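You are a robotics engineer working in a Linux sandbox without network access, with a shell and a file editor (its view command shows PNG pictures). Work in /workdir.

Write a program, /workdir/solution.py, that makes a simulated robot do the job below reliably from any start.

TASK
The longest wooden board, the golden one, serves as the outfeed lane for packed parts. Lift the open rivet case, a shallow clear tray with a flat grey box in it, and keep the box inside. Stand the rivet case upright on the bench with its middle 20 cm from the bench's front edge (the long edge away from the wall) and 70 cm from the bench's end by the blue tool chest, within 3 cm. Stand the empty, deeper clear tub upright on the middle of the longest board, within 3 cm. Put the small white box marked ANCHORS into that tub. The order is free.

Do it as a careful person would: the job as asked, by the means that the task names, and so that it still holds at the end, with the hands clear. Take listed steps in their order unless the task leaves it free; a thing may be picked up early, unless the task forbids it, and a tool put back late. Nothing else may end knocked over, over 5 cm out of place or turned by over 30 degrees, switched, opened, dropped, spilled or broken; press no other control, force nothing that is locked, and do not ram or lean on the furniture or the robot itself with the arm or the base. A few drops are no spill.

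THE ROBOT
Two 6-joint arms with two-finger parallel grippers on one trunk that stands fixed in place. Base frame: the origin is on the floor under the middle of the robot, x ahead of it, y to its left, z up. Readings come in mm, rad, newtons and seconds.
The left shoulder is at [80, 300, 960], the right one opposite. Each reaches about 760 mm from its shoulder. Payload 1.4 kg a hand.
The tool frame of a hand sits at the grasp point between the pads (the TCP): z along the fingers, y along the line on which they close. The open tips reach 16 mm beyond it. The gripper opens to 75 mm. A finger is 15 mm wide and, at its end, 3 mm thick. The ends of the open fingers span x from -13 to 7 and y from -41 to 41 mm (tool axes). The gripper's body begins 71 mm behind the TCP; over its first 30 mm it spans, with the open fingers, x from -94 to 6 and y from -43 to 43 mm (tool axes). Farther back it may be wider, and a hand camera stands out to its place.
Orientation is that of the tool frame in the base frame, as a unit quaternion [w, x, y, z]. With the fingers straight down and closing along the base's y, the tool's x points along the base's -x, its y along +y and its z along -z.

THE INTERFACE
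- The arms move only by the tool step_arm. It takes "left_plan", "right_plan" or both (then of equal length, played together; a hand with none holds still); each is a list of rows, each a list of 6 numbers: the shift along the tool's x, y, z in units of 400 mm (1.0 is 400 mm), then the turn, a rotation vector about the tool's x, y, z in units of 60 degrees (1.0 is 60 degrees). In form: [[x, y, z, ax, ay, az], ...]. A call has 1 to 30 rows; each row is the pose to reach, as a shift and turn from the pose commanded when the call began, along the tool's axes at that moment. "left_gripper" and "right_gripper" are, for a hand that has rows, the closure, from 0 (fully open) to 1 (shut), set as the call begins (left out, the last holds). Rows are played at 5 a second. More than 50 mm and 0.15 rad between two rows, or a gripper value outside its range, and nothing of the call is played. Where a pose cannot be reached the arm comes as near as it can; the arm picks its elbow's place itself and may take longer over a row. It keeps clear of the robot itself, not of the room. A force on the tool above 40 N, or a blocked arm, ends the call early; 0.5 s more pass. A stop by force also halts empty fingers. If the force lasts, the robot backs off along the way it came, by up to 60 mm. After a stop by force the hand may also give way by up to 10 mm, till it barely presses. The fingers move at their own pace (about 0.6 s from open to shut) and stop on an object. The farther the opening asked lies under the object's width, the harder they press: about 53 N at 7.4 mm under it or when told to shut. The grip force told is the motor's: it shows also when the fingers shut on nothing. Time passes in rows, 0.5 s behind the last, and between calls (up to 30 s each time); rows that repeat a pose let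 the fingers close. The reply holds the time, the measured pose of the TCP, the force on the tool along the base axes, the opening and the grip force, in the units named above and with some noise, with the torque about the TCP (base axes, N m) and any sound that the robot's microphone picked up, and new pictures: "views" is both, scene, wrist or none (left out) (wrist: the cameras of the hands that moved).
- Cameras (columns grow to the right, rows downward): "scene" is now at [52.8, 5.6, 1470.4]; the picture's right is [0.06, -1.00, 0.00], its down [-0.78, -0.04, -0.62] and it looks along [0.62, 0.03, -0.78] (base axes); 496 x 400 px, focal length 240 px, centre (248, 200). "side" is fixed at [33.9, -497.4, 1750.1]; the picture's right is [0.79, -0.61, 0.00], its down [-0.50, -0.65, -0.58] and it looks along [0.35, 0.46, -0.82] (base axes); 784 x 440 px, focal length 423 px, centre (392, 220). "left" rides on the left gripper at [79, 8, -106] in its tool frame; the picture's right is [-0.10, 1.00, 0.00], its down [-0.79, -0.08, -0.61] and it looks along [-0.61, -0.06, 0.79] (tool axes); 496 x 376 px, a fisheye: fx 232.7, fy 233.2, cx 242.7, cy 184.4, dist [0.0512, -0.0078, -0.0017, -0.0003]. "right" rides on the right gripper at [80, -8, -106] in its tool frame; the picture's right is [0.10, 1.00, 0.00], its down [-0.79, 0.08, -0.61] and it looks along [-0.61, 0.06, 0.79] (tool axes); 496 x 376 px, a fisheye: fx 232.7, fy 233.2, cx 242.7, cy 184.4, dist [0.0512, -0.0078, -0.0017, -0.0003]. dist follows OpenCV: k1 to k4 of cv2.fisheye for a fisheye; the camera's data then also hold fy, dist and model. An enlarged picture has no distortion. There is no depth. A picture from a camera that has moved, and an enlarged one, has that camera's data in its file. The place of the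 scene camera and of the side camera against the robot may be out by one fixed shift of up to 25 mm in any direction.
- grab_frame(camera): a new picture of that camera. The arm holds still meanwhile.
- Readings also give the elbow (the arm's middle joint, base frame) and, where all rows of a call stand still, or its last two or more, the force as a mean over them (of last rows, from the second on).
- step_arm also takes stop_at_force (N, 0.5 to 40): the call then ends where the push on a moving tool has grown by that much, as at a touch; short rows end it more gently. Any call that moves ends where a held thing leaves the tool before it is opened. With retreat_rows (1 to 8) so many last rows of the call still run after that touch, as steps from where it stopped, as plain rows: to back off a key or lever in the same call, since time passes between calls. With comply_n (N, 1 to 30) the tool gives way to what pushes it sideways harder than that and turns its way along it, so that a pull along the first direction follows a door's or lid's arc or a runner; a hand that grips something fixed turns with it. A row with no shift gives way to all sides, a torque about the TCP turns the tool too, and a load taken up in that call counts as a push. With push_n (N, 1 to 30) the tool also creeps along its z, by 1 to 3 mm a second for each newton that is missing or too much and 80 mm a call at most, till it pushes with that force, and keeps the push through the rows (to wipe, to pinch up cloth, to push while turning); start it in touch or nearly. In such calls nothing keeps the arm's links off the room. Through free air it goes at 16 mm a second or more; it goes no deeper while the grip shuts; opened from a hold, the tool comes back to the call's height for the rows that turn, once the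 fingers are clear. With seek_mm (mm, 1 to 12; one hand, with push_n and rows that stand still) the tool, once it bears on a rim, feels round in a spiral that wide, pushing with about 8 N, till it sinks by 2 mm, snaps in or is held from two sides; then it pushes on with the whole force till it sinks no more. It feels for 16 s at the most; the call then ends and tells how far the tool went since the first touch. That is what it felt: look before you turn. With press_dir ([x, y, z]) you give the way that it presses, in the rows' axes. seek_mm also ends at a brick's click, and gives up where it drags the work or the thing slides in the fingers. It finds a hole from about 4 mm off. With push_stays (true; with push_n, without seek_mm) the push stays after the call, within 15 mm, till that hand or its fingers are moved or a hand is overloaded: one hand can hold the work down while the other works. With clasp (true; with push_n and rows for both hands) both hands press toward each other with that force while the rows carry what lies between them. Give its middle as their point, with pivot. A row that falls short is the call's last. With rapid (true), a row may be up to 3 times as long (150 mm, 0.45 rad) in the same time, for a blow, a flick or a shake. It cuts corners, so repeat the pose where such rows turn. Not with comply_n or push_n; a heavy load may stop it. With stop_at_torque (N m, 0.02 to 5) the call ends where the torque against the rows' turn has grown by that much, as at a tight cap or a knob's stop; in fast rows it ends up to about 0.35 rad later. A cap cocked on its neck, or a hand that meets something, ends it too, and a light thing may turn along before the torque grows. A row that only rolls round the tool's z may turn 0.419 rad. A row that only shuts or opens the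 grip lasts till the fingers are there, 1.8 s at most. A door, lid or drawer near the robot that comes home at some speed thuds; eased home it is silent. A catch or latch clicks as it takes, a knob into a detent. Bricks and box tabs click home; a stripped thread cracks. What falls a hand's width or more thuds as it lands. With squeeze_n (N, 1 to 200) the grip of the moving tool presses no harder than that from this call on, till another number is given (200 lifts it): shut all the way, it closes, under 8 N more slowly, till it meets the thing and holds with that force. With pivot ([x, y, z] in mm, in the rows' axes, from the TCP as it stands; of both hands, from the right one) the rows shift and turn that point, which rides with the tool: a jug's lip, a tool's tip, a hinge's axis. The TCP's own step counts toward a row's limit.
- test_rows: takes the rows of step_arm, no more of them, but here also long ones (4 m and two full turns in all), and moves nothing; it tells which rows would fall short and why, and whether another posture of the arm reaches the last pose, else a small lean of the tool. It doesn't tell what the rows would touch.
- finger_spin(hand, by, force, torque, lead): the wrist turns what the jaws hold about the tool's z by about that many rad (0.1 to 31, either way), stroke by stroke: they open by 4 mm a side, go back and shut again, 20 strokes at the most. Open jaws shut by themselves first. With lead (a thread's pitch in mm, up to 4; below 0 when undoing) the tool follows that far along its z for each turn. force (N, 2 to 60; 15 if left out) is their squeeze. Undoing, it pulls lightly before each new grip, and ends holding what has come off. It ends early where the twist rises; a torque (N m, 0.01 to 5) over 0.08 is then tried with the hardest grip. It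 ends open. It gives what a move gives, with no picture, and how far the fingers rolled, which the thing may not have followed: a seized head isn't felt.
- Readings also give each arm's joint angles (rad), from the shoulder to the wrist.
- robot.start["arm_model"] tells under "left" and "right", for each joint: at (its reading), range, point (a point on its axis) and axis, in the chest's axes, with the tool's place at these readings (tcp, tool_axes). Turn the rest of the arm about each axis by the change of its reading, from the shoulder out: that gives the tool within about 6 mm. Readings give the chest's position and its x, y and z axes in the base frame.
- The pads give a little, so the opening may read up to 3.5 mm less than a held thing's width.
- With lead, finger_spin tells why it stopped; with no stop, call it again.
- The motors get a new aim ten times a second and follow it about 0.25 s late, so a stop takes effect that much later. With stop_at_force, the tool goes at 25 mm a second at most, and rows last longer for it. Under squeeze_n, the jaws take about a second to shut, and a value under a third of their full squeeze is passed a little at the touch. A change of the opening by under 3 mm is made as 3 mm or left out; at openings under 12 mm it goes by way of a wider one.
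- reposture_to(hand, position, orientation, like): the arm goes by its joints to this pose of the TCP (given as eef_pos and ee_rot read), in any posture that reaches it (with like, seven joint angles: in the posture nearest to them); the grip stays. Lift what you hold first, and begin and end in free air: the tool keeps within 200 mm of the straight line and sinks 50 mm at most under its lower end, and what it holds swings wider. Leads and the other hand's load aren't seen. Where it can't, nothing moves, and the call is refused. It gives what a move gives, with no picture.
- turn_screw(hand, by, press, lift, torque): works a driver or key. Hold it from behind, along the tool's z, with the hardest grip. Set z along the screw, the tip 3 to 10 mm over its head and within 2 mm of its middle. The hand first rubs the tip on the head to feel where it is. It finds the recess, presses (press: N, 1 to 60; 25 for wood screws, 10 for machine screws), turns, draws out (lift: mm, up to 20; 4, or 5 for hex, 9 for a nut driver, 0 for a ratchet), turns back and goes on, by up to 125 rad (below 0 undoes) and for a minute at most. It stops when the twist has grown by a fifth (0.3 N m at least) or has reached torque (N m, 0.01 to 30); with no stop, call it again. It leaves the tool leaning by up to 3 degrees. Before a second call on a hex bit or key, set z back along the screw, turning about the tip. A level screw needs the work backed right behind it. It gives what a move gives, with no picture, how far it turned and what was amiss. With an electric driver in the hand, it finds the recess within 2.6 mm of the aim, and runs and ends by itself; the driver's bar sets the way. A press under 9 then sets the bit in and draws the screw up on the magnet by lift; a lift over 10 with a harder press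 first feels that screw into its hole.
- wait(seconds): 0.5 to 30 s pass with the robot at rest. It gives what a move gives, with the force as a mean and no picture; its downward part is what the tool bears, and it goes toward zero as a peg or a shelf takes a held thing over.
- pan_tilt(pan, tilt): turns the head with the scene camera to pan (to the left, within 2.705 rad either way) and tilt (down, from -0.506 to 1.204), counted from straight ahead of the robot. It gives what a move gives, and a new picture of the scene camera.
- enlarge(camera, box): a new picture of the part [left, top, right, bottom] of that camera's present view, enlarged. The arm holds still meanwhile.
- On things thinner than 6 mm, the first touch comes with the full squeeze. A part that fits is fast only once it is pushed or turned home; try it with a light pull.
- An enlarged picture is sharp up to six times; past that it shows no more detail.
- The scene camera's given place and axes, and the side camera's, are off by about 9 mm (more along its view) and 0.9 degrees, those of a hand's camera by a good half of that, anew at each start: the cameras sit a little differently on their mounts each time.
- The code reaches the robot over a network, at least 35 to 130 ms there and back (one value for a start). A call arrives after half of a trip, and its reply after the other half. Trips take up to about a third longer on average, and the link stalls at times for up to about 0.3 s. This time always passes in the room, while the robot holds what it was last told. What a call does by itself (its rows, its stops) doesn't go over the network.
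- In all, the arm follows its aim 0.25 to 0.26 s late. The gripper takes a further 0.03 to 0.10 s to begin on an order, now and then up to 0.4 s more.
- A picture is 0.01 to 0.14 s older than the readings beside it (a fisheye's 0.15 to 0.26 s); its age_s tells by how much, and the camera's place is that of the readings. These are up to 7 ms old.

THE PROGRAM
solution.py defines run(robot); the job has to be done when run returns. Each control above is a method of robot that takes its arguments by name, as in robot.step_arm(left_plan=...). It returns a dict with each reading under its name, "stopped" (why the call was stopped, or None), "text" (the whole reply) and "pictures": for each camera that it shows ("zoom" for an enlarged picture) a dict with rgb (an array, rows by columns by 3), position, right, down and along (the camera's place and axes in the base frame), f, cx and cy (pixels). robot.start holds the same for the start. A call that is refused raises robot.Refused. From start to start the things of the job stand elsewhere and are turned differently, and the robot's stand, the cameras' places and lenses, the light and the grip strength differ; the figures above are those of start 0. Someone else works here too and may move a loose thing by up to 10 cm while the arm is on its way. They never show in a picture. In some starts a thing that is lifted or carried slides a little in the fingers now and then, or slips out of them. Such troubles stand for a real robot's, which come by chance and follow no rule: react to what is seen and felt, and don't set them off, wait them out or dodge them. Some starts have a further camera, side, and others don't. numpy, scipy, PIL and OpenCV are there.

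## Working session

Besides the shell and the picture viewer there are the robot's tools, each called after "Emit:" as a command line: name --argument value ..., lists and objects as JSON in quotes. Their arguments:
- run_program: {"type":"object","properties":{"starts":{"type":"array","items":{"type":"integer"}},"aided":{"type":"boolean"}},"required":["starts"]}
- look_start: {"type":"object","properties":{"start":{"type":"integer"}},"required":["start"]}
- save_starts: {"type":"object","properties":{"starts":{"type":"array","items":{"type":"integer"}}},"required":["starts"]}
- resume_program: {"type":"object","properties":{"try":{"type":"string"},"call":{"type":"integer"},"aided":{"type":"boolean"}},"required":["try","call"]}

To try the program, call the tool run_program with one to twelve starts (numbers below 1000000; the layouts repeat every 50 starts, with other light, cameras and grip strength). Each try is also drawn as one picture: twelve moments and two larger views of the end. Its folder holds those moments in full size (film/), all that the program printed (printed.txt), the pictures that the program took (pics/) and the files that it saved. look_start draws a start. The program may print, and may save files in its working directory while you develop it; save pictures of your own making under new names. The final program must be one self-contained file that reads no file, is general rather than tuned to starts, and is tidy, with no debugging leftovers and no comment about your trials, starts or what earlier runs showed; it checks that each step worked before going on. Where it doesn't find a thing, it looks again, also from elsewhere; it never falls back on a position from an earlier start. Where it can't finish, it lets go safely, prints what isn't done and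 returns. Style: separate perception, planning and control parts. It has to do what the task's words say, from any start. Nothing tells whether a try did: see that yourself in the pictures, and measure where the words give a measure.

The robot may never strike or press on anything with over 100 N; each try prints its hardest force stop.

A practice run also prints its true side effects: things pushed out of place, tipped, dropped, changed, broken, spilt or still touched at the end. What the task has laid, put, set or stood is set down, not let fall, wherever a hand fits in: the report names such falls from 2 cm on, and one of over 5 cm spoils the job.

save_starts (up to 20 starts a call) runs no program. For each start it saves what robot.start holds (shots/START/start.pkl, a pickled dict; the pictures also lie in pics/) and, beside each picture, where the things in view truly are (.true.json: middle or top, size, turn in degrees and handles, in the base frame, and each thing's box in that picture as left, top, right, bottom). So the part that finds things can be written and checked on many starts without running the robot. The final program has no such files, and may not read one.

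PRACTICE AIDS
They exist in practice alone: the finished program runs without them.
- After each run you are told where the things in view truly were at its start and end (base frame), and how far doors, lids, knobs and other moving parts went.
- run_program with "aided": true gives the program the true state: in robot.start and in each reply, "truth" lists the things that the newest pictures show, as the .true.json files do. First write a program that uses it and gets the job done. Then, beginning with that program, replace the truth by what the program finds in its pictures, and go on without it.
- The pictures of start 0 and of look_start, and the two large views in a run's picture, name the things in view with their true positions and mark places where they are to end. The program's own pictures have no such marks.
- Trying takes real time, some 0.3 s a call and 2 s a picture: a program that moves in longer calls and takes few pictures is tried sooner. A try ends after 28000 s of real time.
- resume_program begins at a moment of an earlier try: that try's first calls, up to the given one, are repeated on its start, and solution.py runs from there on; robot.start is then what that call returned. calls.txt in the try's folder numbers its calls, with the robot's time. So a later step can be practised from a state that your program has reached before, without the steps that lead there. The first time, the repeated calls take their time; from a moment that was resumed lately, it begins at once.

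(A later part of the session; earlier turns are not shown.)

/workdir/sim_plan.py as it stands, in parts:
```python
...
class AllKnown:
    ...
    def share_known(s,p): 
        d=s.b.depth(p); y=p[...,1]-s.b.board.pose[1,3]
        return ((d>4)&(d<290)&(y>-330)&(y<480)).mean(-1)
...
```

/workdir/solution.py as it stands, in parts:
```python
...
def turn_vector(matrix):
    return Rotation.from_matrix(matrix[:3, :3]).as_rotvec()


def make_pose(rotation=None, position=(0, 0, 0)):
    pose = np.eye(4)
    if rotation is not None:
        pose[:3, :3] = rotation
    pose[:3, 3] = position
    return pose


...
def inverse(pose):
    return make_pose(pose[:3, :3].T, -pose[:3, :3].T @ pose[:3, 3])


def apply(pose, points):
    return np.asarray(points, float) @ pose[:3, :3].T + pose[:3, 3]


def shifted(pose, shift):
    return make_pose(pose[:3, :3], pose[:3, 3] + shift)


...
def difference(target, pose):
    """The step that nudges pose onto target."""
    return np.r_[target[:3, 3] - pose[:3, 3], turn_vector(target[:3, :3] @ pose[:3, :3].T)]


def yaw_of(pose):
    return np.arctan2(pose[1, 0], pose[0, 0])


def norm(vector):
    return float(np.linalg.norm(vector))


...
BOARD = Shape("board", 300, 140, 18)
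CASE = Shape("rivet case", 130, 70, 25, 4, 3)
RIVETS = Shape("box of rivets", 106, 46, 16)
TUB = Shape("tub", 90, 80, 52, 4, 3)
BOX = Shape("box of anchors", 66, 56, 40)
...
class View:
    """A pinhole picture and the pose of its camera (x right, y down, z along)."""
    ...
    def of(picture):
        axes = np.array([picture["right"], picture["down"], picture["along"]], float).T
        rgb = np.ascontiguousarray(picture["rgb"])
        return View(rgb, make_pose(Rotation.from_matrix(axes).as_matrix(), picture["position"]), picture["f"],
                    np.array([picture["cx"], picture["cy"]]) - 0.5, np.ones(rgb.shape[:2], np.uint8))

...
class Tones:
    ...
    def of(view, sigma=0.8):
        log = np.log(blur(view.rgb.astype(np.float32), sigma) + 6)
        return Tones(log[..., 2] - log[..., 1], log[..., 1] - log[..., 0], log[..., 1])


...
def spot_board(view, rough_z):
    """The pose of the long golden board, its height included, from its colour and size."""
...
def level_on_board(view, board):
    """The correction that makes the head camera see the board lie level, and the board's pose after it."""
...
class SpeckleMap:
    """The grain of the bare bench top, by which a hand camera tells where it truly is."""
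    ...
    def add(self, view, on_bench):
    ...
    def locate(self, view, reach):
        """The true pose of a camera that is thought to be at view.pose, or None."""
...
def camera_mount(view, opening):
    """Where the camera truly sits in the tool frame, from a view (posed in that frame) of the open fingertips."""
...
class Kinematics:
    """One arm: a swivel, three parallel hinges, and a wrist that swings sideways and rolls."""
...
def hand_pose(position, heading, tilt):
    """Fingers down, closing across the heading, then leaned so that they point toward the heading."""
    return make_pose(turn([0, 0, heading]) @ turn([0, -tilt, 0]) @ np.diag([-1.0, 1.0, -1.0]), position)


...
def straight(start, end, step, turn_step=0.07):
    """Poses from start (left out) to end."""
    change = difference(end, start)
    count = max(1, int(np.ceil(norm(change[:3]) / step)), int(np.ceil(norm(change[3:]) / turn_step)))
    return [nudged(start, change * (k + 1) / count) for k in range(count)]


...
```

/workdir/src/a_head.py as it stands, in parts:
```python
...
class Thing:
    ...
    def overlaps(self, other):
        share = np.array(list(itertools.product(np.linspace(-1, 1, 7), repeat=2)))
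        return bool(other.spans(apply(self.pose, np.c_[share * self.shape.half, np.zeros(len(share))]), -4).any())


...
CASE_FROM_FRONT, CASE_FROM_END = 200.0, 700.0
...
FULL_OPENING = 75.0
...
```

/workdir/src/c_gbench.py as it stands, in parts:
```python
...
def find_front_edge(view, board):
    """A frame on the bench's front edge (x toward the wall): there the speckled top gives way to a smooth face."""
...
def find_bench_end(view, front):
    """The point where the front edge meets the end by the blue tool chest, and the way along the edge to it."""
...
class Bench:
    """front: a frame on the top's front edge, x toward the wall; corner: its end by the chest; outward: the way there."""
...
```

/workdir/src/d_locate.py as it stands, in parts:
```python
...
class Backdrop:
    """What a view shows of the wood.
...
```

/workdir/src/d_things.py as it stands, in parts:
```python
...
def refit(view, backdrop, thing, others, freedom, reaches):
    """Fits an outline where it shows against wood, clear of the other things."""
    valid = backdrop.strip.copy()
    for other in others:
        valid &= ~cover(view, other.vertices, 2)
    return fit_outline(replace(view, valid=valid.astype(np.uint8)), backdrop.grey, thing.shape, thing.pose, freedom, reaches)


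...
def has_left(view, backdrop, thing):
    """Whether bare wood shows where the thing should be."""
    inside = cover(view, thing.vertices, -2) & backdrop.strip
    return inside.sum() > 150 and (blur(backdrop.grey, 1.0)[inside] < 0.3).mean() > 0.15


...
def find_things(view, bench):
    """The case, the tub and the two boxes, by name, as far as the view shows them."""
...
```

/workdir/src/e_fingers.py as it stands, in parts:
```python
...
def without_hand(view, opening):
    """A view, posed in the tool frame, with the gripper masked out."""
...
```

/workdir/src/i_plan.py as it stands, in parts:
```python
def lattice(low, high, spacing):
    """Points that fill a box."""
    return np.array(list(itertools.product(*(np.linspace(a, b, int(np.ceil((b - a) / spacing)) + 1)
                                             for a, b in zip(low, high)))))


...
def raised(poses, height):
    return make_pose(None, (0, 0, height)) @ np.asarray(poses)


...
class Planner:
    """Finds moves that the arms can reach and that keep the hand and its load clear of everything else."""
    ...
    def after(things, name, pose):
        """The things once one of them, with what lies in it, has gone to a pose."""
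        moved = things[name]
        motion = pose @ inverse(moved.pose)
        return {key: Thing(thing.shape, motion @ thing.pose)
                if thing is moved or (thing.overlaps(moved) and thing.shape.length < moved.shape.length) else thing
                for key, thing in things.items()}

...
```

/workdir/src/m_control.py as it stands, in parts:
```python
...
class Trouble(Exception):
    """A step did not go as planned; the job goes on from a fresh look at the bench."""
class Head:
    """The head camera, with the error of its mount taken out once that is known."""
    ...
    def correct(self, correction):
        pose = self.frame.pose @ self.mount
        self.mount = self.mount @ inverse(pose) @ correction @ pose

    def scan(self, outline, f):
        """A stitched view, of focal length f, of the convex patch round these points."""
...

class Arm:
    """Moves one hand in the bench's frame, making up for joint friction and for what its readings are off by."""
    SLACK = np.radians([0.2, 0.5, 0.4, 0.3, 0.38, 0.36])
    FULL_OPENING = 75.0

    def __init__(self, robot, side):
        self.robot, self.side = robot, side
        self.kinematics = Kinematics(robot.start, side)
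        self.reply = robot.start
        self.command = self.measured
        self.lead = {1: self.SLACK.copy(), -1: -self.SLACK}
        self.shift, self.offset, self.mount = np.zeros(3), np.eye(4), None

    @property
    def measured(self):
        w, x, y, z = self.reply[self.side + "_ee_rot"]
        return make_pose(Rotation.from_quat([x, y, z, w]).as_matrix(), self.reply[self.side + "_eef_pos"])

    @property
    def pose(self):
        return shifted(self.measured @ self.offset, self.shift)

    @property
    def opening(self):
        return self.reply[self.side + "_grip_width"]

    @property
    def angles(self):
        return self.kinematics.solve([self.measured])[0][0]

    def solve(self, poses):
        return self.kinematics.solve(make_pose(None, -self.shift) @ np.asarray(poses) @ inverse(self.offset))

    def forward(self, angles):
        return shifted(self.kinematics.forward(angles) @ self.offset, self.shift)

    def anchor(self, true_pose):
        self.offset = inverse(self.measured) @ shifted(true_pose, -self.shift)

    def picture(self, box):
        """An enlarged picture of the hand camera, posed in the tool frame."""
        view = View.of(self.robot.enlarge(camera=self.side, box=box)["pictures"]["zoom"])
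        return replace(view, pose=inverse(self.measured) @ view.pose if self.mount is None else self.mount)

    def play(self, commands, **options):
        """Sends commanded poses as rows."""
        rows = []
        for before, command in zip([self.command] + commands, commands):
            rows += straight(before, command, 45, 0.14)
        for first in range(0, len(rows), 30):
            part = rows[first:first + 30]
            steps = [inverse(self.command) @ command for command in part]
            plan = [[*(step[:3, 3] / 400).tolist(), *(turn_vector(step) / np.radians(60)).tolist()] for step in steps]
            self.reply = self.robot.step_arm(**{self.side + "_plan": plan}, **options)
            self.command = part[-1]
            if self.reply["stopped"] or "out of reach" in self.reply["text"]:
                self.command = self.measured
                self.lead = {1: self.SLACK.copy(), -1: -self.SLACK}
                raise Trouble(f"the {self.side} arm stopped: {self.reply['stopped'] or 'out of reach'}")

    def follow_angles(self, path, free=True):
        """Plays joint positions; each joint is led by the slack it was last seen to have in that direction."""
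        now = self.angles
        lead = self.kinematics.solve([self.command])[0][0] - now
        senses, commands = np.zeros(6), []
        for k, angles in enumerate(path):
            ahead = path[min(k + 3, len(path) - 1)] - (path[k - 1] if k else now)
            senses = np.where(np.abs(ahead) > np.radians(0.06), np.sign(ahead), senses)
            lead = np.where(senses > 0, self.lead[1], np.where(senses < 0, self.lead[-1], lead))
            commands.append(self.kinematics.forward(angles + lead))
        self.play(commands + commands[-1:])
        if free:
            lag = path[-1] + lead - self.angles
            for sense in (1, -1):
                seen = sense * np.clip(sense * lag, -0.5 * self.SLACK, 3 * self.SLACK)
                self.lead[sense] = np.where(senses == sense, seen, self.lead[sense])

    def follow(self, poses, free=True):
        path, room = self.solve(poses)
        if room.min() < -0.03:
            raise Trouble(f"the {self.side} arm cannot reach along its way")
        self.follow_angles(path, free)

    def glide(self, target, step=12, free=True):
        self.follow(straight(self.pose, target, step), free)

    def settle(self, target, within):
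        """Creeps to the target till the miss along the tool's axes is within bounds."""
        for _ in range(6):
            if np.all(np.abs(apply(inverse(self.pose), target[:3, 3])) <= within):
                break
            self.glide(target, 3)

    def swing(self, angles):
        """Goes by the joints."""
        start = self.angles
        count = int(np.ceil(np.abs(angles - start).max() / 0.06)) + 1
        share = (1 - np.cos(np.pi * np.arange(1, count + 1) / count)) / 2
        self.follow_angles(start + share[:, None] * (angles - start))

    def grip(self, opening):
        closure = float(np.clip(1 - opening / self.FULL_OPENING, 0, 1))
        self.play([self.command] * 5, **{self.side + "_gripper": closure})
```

```bash
cd /workdir && python3 - <<'EOF'
s=open('src/m_control.py').read()
s=s[:s.index('class Arm:')]+'''class Arm:
    """Moves one hand in the bench's frame, making up for joint friction and for what its readings are off by."""
    SLACK = np.radians([0.23, 0.6, 0.46, 0.3, 0.29, 0.32])
    SHOULDER_LIFT = np.array([0, -0.22, 0, 0, 0, 0])

    def __init__(self, robot, side):
        self.robot, self.side = robot, side
        self.kinematics = Kinematics(robot.start, side)
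        self.reply = robot.start
        self.command = self.measured
        self.sag = np.zeros(6)
        self.shift, self.offset, self.mount = np.zeros(3), np.eye(4), None

    @property
    def measured(self):
        w, x, y, z = self.reply[self.side + "_ee_rot"]
        return make_pose(Rotation.from_quat([x, y, z, w]).as_matrix(), self.reply[self.side + "_eef_pos"])

    @property
    def pose(self):
        return shifted(self.measured @ self.offset, self.shift)

    @property
    def opening(self):
        return self.reply[self.side + "_grip_width"]

    @property
    def angles(self):
        return self.kinematics.solve([self.measured])[0][0]

    def solve(self, poses):
        return self.kinematics.solve(make_pose(None, -self.shift) @ np.asarray(poses) @ inverse(self.offset))

    def anchor(self, true_pose):
        self.offset = inverse(self.measured) @ shifted(true_pose, -self.shift)

    def picture(self, box):
        """An enlarged picture of the hand camera, posed in the tool frame."""
        view = View.of(self.robot.enlarge(camera=self.side, box=box)["pictures"]["zoom"])
        return replace(view, pose=inverse(self.measured) @ view.pose if self.mount is None else self.mount)

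    def play(self, commands, **options):
        """Sends commanded poses as rows."""
        rows = []
        for before, command in zip([self.command] + commands, commands):
            rows += straight(before, command, 45, 0.14)
        for first in range(0, len(rows), 30):
            part = rows[first:first + 30]
            steps = [inverse(self.command) @ command for command in part]
            plan = [[*(step[:3, 3] / 400).tolist(), *(turn_vector(step) / np.radians(60)).tolist()] for step in steps]
            try:
                self.reply = self.robot.step_arm(**{self.side + "_plan": plan}, **options)
            except self.robot.Refused as refusal:
                raise Trouble(f"the {self.side} arm refused a move: {refusal}") from None
            self.command = part[-1]
            if self.reply["stopped"] or "out of reach" in self.reply["text"]:
                self.command = self.measured
                raise Trouble(f"the {self.side} arm stopped: {self.reply['stopped'] or 'out of reach'}")

    def follow_angles(self, path, free=True, **options):
        """Plays joint positions, each joint led by its slack; after a free move the sag is estimated anew."""
        now = self.angles
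        senses, commands = np.zeros(6), []
        for k, angles in enumerate(path):
            ahead = path[min(k + 3, len(path) - 1)] - (path[k - 1] if k else now)
            senses = np.where(np.abs(ahead) > np.radians(0.05), np.sign(ahead), senses)
            commands.append(self.kinematics.forward(angles + self.sag + senses * self.SLACK))
        self.play(commands + commands[-1:] * 2, **options)
        if free:
            self.sag += 0.25 * np.clip(path[-1] - self.angles, -2 * self.SLACK, 2 * self.SLACK)

    def follow(self, poses, free=True):
        path, room = self.solve(poses)
        if room.min() < -0.03:
            raise Trouble(f"the {self.side} arm cannot reach along its way")
        self.follow_angles(path, free)

    def glide(self, *targets, step=12, free=True):
        """Goes straight from target to target, by this many mm a row."""
        self.follow([pose for start, end in zip((self.pose, *targets), targets) for pose in straight(start, end, step)], free)

    def miss(self, target):
        """How far the hand is from a target: along the fingers' heading, across them, and above it."""
        across, error = target[:3, 1], self.pose[:3, 3] - target[:3, 3]
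        return np.array([error @ np.cross(across, [0, 0, 1]), error @ across, error[2]])

    def settle(self, target, within):
        for _ in range(8):
            if np.all(np.abs(self.miss(target)) <= within):
                break
            self.glide(target, step=4)

    def swing(self, *stops, **options):
        """Goes by the joints from stop to stop."""
        path = []
        for start, end in zip((self.angles, *stops), stops):
            count = int(np.ceil(np.abs(end - start).max() / 0.06)) + 1
            path += [start + share * (end - start) for share in (1 - np.cos(np.pi * np.arange(1, count + 1) / count)) / 2]
        self.follow_angles(path, **options)

    def closure(self, opening):
        return {self.side + "_gripper": float(np.clip(1 - opening / FULL_OPENING, 0, 1))}

    def grip(self, opening):
        self.play([self.command] * 5, **self.closure(opening))

    def come_to(self, target, opening):
        """From the side, and last from above."""
        angles = self.solve([target])[0][0]
        self.swing(angles + self.SHOULDER_LIFT, angles, **self.closure(opening))

    def stow(self, *by_way_of):
        """Out to the side, where the head camera has the bench in full view."""
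        sign = 1 if self.side == "left" else -1
        rest = hand_pose(self.kinematics.base * [1, 1, 0] + [100, sign * 250, 1080], sign * 1.2, 0.44)
        self.swing(*by_way_of, self.kinematics.solve([rest])[0][0])

    def withdraw(self):
        self.stow(self.angles + self.SHOULDER_LIFT)

    def rise(self):
        """From the starting pose to above the bench's level, leaning the hand as far as that takes."""
        for tilt in (0.3, 0.45, 0.6):
            target = hand_pose([*self.pose[:2, 3] - [20, 0], 1060], 0, tilt)
            if self.solve(straight(self.pose, target, 20))[1].min() > 0:
                break
        self.glide(target, step=25)
'''
open('src/m_control.py','w').write(s)
EOF
cat > src/n_job.py <<'EOF'


class Job:
    """Looks, plans one move, makes it, and looks again, till all stands where it should."""
    PANS = (0.2, -0.3, 0.7)
    WIDE, TIPS = [63, 0, 423, 240], [153, 120, 333, 220]
    NEAR_ENOUGH = 22.0
    MAX_MOVES = 18

    def __init__(self, robot):
        self.head = Head(robot)
        self.arms = [Arm(robot, side) for side in ("left", "right")]
        self.bench = self.speckles = self.planner = None
        self.things = {}

    # ---- getting to know the place

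    def chart_bench(self):
        for pan in self.PANS:
            board = spot_board(self.head.look(pan), 930)
            if board is not None:
                break
        else:
            raise Trouble("the golden board is not in sight")
        view = self.head.scan([board[:3, 3] + [x, y, 0] for x in (-280, 110) for y in (-260, 260)], 1000)
        correction, fit = level_on_board(view, board)
        self.head.correct(correction)
        front = find_front_edge(replace(view, pose=correction @ view.pose), fit.pose)
        if front is None:
            raise Trouble("the bench's front edge is not in sight")
        for other in (pan, 0.7, -0.7):
            end = find_bench_end(self.head.look(other), front)
            if end:
                break
        else:
            raise Trouble("the bench's end by the tool chest is not in sight")
        self.bench, self.pan = Bench(front, *end, Thing(BOARD, fit.pose)), pan
        area = self.area(0)
        self.speckles = SpeckleMap(self.bench.z, area.min(0)[:2], area.max(0)[:2])
        self.planner = Planner(self.arms, self.bench, self.speckles)

    def area(self, spare):
        """The corners of the part of the bench on which the job is done."""
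        inward = inverse(self.bench.front)
        board, goal = apply(inward, [self.bench.board.pose[:3, 3], self.bench.spot(CASE_FROM_FRONT, CASE_FROM_END)])[:, 1]
        sides = min(board - 330, goal - 240) - spare, max(board + 330, goal + 240) + spare
        return apply(self.bench.front, [[x, y, 0] for x in (-25, self.bench.strip + 50 + spare) for y in sides])

    def survey(self):
        """Finds the things anew; for those that are missing it looks farther round, with the head turned."""
        self.things = {}
        for spare, pan in zip((0, 200, 200), (self.pan, self.pan - 0.5, self.pan + 0.5)):
            self.head.look(pan)
            view = self.head.scan(self.area(spare), 1000)
            for name, thing in find_things(view, self.bench).items():
                self.things.setdefault(name, thing)
            if spare == 0:
                self.speckles.add(view, Backdrop.of(view, self.bench, self.things.values()))
            if len(self.things) == 4:
                break
        NOTE('survey', things={k: (t.shape.height, t.pose) for k, t in self.things.items()}, board=self.bench.board.pose, front=self.bench.front)

    def calibrate(self, arm):
        """Over bare bench, learns how the camera sits on the hand and where the hand truly is."""
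        stations = []
        for along in np.arange(-300, 301, 40):
            spot = apply(self.bench.front, [35, apply(inverse(self.bench.front), arm.kinematics.base)[1] + along, 120])
            poses = [hand_pose(spot, yaw_of(self.bench.front), tilt) for tilt in np.radians(np.arange(18, 44, 3))]
            pose = next((pose for pose, room in zip(poses, arm.solve(poses)[1]) if room > 0.1), None)
            if pose is not None:
                ground = spot + lattice((0, -120, 0), (220, 120, 0), 20)
                stations.append((self.speckles.share_known(ground) - abs(along) / 3000, pose))
        stowed = True
        for _, pose in sorted(stations, key=lambda station: -station[0])[:8:2]:
            arm.come_to(pose, FULL_OPENING) if stowed else arm.glide(pose, step=25)
            stowed = False
            if arm.mount is None:
                arm.mount = camera_mount(arm.picture(self.TIPS), arm.opening)
            if arm.mount is not None and self.look(arm, 45)[2]:
                position = arm.pose
                arm.shift = position[:3, 3] - arm.measured[:3, 3]
                arm.anchor(position)
                return arm.withdraw()
        arm.withdraw()
        raise Trouble(f"the {arm.side} hand camera cannot make out where it is")

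    # ---- watching

    def look(self, arm, reach=20, held=None):
        """A view from the hand and its backdrop; the hand's place is corrected by it if the bench shows."""
        view = replace(without_hand(arm.picture(self.WIDE), arm.opening), pose=arm.pose @ arm.mount)
        things = list(self.things.values())
        if held:
            things = list(Planner.after(self.things, held.shape.name, held.pose).values())
        pose = self.speckles.locate(view, Backdrop.of(view, self.bench, things), reach)
        before = arm.pose
        if pose is not None:
            arm.anchor(pose @ inverse(arm.mount))
            view = replace(view, pose=pose)
        NOTE('look', side=arm.side, mount=arm.mount, pose=view.pose, before=before, hand=arm.pose, opening=arm.opening, found=pose is not None, held=held and (held.shape.name, held.pose))
        TRACE('look', difference(arm.pose, before) * [1, 1, 1, 57, 57, 57])
        return view, Backdrop.of(view, self.bench, things), pose is not None

    def check_unmoved(self, but=None):
        view = self.head.look(self.pan)
        backdrop = Backdrop.of(view, self.bench, self.things.values())
        for thing in self.things.values():
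            if not (but and thing.overlaps(but)) and has_left(view, backdrop, thing):
                raise Trouble(f"the {thing.shape.name} has been moved")

    def sight(self, arm, thing):
        """The thing's pose as the hand camera sees it."""
        view, backdrop, _ = self.look(arm)
        if has_left(view, backdrop, thing):
            raise Trouble(f"the {thing.shape.name} has been moved")
        others = [other for other in self.things.values() if not other.overlaps(thing)]
        fit = refit(view, backdrop, thing, others, [3, 3, 0, 0, 0, 0.03], (10, 6, 3, 3))
        TRACE('sight', fit.support, fit.seen, difference(fit.pose, thing.pose) * [1, 1, 1, 57, 57, 57])
        NOTE('sight', name=thing.shape.name, prior=thing.pose, pose=fit.pose, support=fit.support, seen=fit.seen)
        return fit.pose if fit.support > 0.5 else thing.pose

    def check_hold(self, arm, grasp):
        if not -4.5 < arm.opening - grasp.width < 4 or arm.opening < 0.6:
            raise Trouble(f"the {arm.side} hand does not hold what it should")

    def in_hand(self, arm, shape, local):
        """The hand's pose in the frame of what it holds, as its camera sees it now."""
        view, backdrop, _ = self.look(arm, held=Thing(shape, arm.pose @ inverse(local)))
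        to_tool = inverse(arm.pose)
        others = [Thing(other.shape, to_tool @ other.pose) for other in self.things.values()
                  if not other.overlaps(self.things[shape.name])]
        fit = refit(replace(view, pose=arm.mount), backdrop, Thing(shape, inverse(local)), others,
                    [4, 2, 4, 0.01, 0.04, 0.01], (16, 10, 5, 3, 3))
        TRACE('in hand', fit.support, fit.seen, difference(fit.pose, inverse(local)) * [1, 1, 1, 57, 57, 57])
        NOTE('inhand', name=shape.name, prior=inverse(local), pose=fit.pose, support=fit.support, seen=fit.seen)
        return inverse(fit.pose) if fit.support > 0.5 else local

    # ---- handling

    def lower(self, arm, target):
        """Goes down gently and tells how far above the target the hand has come to rest."""
        arm.glide(target, step=5, free=False)
        if 2 < arm.miss(target)[2] < 8:
            arm.glide(raised(target, -1), step=3, free=False)
        TRACE('lower', arm.miss(target))
        return arm.miss(target)[2]

    def take(self, move):
        """Closes the hand on the thing; gives the hand's pose in the thing's frame."""
        arm, grasp, thing = move.arm, move.grasp, move.thing
        arm.come_to(raised(thing.pose @ grasp.local, grasp.entry) @ Planner.HOVER, grasp.opening)
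        self.check_unmoved()
        pose = self.sight(arm, thing)
        side_play = np.clip((grasp.opening - grasp.width) / 6 - 0.2, 0.6, 2.0)
        for _ in range(3):
            arm.glide(raised(pose @ grasp.local, grasp.entry))
            self.check_unmoved()
            pose = self.sight(arm, Thing(thing.shape, pose))
            arm.settle(raised(pose @ grasp.local, grasp.entry), (3, side_play, 5))
            TRACE('settled', arm.miss(raised(pose @ grasp.local, grasp.entry)))
            if self.lower(arm, pose @ grasp.local) < 6:
                arm.grip(0)
                TRACE('grip', arm.opening, arm.miss(pose @ grasp.local))
                NOTE('grip')
                self.check_hold(arm, grasp)
                local = inverse(pose) @ arm.pose
                return shifted(local, grasp.local[:3, 1] * (grasp.local[:3, 1] @ (grasp.local[:3, 3] - local[:3, 3])))
        raise Trouble(f"the fingers do not get down round the {thing.shape.name}")

    def carry(self, move, local):
        """Takes the thing to its goal and sets it down."""
        arm, shape = move.arm, move.thing.shape
        arm.glide(move.path[0] @ local, step=6)
        self.check_hold(arm, move.grasp)
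        local = self.in_hand(arm, shape, local)
        self.check_unmoved(but=move.thing)
        arm.glide(*(pose @ local for pose in move.path), step=20)
        self.check_hold(arm, move.grasp)
        local = self.in_hand(arm, shape, local)
        self.check_unmoved(but=move.thing)
        snug = any(other.overlaps(Thing(shape, move.goal)) for other in self.things.values() if not other.overlaps(move.thing))
        arm.settle(move.path[-1] @ local, (2, 1.5, 5) if snug else (4, 4, 6))
        TRACE('settled', arm.miss(move.path[-1] @ local))
        if self.lower(arm, raised(move.goal, 0 if snug else -1) @ local) > 12:
            raise Trouble(f"the {shape.name} does not go down at its place")

    def put_back(self, move, local):
        arm = move.arm
        here = int(np.argmin([norm((pose @ local - arm.pose)[:2, 3]) for pose in move.path]))
        arm.glide(*(pose @ local for pose in move.path[here::-1]), step=15)
        self.lower(arm, move.thing.pose @ local)

    def let_go(self, arm, grasp):
        """Opens the hand if it has shut, and takes it up and away."""
        if arm.opening < grasp.release - 1 and arm.opening > 0.6:
            arm.grip(grasp.release)
        arm.sag = np.zeros(6)
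        NOTE('released')
        for height in (grasp.entry, grasp.entry / 2):
            up = raised(arm.pose, height)
            if arm.solve([up, up @ Planner.HOVER])[1].min() > 0:
                arm.glide(up, step=6)
                arm.glide(up @ Planner.HOVER, step=15)
                break
        arm.withdraw()

    def make(self, move):
        local = None
        try:
            local = self.take(move)
            self.carry(move, local)
        except Trouble as trouble:
            print(f"While moving the {move.thing.shape.name}: {trouble}.")
            self.planner.failed.append((move.thing.shape.name, move.arm.side, move.thing.pose @ move.grasp.local))
            if local is not None and move.arm.opening > max(move.grasp.width - 4.5, 0.6):
                self.put_back(move, local)
        finally:
            self.let_go(move.arm, move.grasp)

    # ---- the whole job

    def left_to_do(self):
        """The names of the things that are not where they should be, in the order in which to see to them."""
        def stands_at(name, spot):
            thing = self.things.get(name)
            return thing is not None and norm(thing.pose[:3, 3] - spot) < self.NEAR_ENOUGH and thing.pose[2, 2] > 0.998

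        def lies_in(name, holder):
            return name in self.things and holder in self.things and self.things[name].overlaps(self.things[holder])

        done = {RIVETS.name: lies_in(RIVETS.name, CASE.name),
                CASE.name: stands_at(CASE.name, self.bench.spot(CASE_FROM_FRONT, CASE_FROM_END)),
                TUB.name: stands_at(TUB.name, apply(self.bench.board.pose, [0, 0, BOARD.height])),
                BOX.name: lies_in(BOX.name, TUB.name)}
        return [name for name, is_done in done.items() if not is_done]

    def next_move(self):
        needs = {RIVETS.name: [CASE.name], BOX.name: [TUB.name]}
        for name in self.left_to_do():
            if all(key in self.things for key in [name] + needs.get(name, [])):
                move = self.planner.next_move(self.things, name)
                if move:
                    return move
        return None

    def run(self):
        for arm in self.arms:
            arm.rise()
            arm.stow()
        self.chart_bench()
        self.survey()
        for arm in self.arms:
            self.calibrate(arm)
        for _ in range(self.MAX_MOVES):
            move = self.next_move()
            if move is None:
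                break
            SAY(move)
            self.make(move)
            self.survey()


def run(robot):
    job = Job(robot)
    try:
        job.run()
    except Trouble as trouble:
        print(f"Stopped: {trouble}.")
    left = job.left_to_do() if job.bench else [CASE.name, TUB.name, BOX.name]
    print("Not in place: " + ", ".join(left) + "." if left else "All is in place.")
EOF
cat > exp/rec.py <<'EOF'


import pickle as _pickle, traceback as _tb
class _Rec:
    def __init__(s, robot):
        s._r=robot; s.start=robot.start; s.Refused=robot.Refused; s.log=[('start',{},robot.start)]
    def __getattr__(s, name):
        f=getattr(s._r,name)
        def call(**kw):
            r=f(**kw); s.log.append((name,kw,r)); return r
        return call
_LINES=[]
def NOTE(tag, **kw): REC.log.append(('note:'+tag,kw,{}))
def TRACE(*a):
    _LINES.append('%4d   '%sum(not e[0].startswith('note') for e in REC.log[1:])+' '.join(str(np.round(x,2) if isinstance(x,(float,np.floating,np.ndarray)) else x) for x in a))
def SAY(m):
    h=m.thing.pose@m.grasp.local
    print('%s %s t%.0f w%.0f c%.1f %s'%(m.thing.shape.name[:3],m.arm.side[0],np.degrees(np.arccos(-h[2,2])),m.grasp.width,m.cost,np.round(m.goal[:2,3]).tolist()))
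    NOTE('move',name=m.thing.shape.name,side=m.arm.side,pose=m.thing.pose,local=m.grasp.local,goal=m.goal,path=m.path)
_print=print
def print(*a):
    TRACE('>>>',*a);_print(*a)
_run=run
def run(robot):
    global REC
    np.set_printoptions(suppress=True,linewidth=200)
    REC=_Rec(robot)
    try: _run(REC)
    except Exception:
        print(_tb.format_exc()[-900:])
    finally:
        _pickle.dump(REC.log,open('log.pkl','wb'));open('trace.txt','w').write('\n'.join(_LINES)+'\n')
EOF
cat > build.sh <<'EOF'
cat src/*.py exp/rec.py > solution.py && python3 -c "import ast;ast.parse(open('solution.py').read())" && wc -l solution.py
EOF
bash build.sh; python3 -m pyflakes solution.py 2>&1 | head
```

```text
1619 solution.py
python3.13: No module named pyflakes
```

Emit:
run_program --starts '[0,15]' --aided true

```text
start 0: the program ran to its end; ended at 427 s after 250 calls; force stops 0; side effects: anchor tub is still touched; picture: runs/005_start0/film.png
truly, at the start (base frame, mm): rivet case middle [540.0, 10.0, 950.0], turned -90.0 degrees; bench wing top top [820.0, 280.0, 920.0], turned -90.0 degrees; wall anchor tub middle [406.0, -133.0, 946.0], turned -94.0 degrees; oak sign board middle [540.0, -30.0, 929.0], turned -90.0 degrees; box of anchors middle [391.0, 193.0, 940.0], turned -55.0 degrees; box of rivets middle [540.0, 10.0, 950.0], turned -90.0 degrees; walnut blank middle [690.0, 245.0, 929.0], turned -84.0 degrees; sanding block middle [685.0, 405.0, 935.0], turned -18.0 degrees; sponge middle [675.0, 515.0, 936.0]
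truly, at the end (base frame, mm): rivet case middle [537.0, 211.0, 932.0], turned -120.0 degrees; bench wing top top [820.0, 280.0, 920.0], turned -90.0 degrees; wall anchor tub middle [139.0, -549.0, 1058.0], turned -154.0 degrees; oak sign board middle [558.0, -48.0, 929.0], turned -94.0 degrees; box of anchors middle [144.0, -555.0, 1052.0], turned -154.0 degrees
riv l t45 w70 c1.3 [516.0, 209.0]
tub r t45 w4 c3.3 [521.0, -31.0]
box r t48 w66 c4.4 [524.0, -30.0]
While moving the box of anchors: the tub has been moved.
tub r t48 w4 c4.2 [521.0, -31.0]
While moving the tub: the tub has been moved.
tub r t48 w4 c5.1 [521.0, -31.0]
While moving the tub: the tub has been moved.
tub r t48 w4 c6.0 [521.0, -31.0]
While moving the tub: the tub has been moved.
tub r t60 w4 c5.2 [521.0, -31.0]
box r t48 w66 c5.3 [516.0, -28.0]
Not in place: tub, box of anchors.

start 15: the program ran to its end; ended at 230 s after 145 calls; force stops 0; side effects: anchor tub is still touched; picture: runs/005_start15/film.png
truly, at the start (base frame, mm): rivet case middle [590.0, -140.0, 950.0], turned -90.0 degrees; bench wing top top [870.0, 130.0, 920.0], turned -90.0 degrees; wall anchor tub middle [446.0, -227.0, 946.0], turned -155.0 degrees; oak sign board middle [590.0, -180.0, 929.0], turned -90.0 degrees; box of anchors middle [421.0, 24.0, 940.0], turned 81.0 degrees; box of rivets middle [590.0, -140.0, 950.0], turned -90.0 degrees; sponge middle [725.0, 365.0, 936.0]; sanding block middle [735.0, 255.0, 935.0], turned -18.0 degrees; rubber stamp middle [700.0, 475.0, 959.0], turned -78.0 degrees
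truly, at the end (base frame, mm): rivet case middle [576.0, 67.0, 932.0], turned -49.0 degrees; bench wing top top [870.0, 130.0, 920.0], turned -90.0 degrees; wall anchor tub middle [149.0, -554.0, 1053.0], turned 112.0 degrees; oak sign board middle [590.0, -180.0, 929.0], turned -90.0 degrees; box of anchors middle [154.0, -560.0, 1048.0], turned -68.0 degrees
riv r t45 w70 c5.2 [578.0, 77.0]
tub r t42 w4 c2.5 [590.0, -168.0]
box r t45 w56 c3.9 [590.0, -170.0]
Not in place: tub, box of anchors.
```

```bash
cd /workdir && cat runs/005_start15/trace.txt | grep -v "locate 0\|thing \|content\|lid"; grep -c locate runs/005_start15/trace.txt
```

```text
  21   look [ 1.85 20.13 -6.84  1.95  3.71 -3.49]
  26   look [-4.64 11.57 -1.12 -0.04 -2.45  0.49]
  27   >>> riv r t45 w70 c5.2 [578.0, 77.0]
  31   look [ 0.56  3.61  1.6  -0.15  0.59  0.25]
  31   sight 1.0 0.65 [ 0.48  0.2   0.    0.    0.   -0.07]
  34   look [-0.06 -0.63  0.3  -0.17  0.1  -0.02]
  34   sight 1.0 0.64 [0.2  0.32 0.   0.   0.   0.22]
  37   settled [-0.67 -0.15  0.65]
  38   lower [-0.68 -0.34 -1.56]
  39   grip 69.2 [-0.4  -0.04 -1.45]
  41   look [ 0.24 -1.22 -0.7   0.03 -0.15  0.06]
  41   in hand 0.97 0.44 [ 0.45  0.19 -0.7   0.   -0.15  0.02]
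  44   look [ 5.64 -1.63 -2.41 -1.15 -0.26 -0.34]
  44   in hand 0.98 0.46 [ 1.26  0.22  0.24  0.04 -0.39 -0.04]
  48   settled [-1.35  1.61 -5.03]
  50   lower [ 2.62 -0.23  5.63]
  62   >>> tub r t42 w4 c2.5 [590.0, -168.0]
  66   look [-4.27  5.32  3.52  0.55 -0.72  0.25]
  66   sight 0.99 1.0 [0.53 1.16 0.   0.   0.   0.72]
  69   look [ 0.31 -0.47  0.39  0.05  0.26  0.11]
  69   sight 0.99 0.96 [ 0.05 -0.05  0.    0.    0.    0.25]
  69   settled [-1.11 -0.23 -1.87]
  70   lower [-0.46  0.13  0.04]
  71   grip 1.9 [-0.33  0.41 -0.76]
  73   look [-0.03 -0.29 -0.44 -0.02  0.01 -0.13]
  73   in hand 0.98 0.55 [-1.43 -0.46  0.35 -0.29 -1.26 -0.71]
  76   look [ 0.8  -4.11 -0.57  0.2   0.27 -0.19]
  76   in hand 0.99 0.52 [ 1.92  1.48 -0.57 -1.7   2.79 -0.08]
  77   settled [-2.39 -3.66 -0.67]
  79   lower [-0.04 -0.61  2.36]
  91   >>> box r t45 w56 c3.9 [590.0, -170.0]
  95   look [ 2.24  3.98 -1.98 -1.19 -1.51 -0.04]
  95   sight 0.78 1.0 [ 0.55  0.24  0.    0.    0.   -0.01]
  98   look [ 1.92 -1.87 -0.79 -0.21  0.04 -0.22]
  98   sight 0.82 0.9 [-0.29 -0.06  0.    0.    0.    0.3 ]
  99   settled [ 0.03 -0.28 -2.05]
 100   lower [-1.32 -0.33  0.74]
 101   grip 55.5 [-1.42 -0.46 -0.55]
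 103   look [-0.04  0.06 -0.53 -0.02  0.07  0.03]
 103   in hand 1.0 0.6 [ 0.41 -0.09 -0.31  0.28 -0.36 -0.22]
 107   locate 8.0 16
 107   locate -8.0 12
 107   look [0. 0. 0. 0. 0. 0.]
 107   in hand 0.0 0.0 [0. 0. 0. 0. 0. 0.]
 110   settled [-0.95 -1.31 -0.49]
 111   lower [-2.13  1.09 -3.97]
 145   >>> Not in place: tub, box of anchors.
16
```

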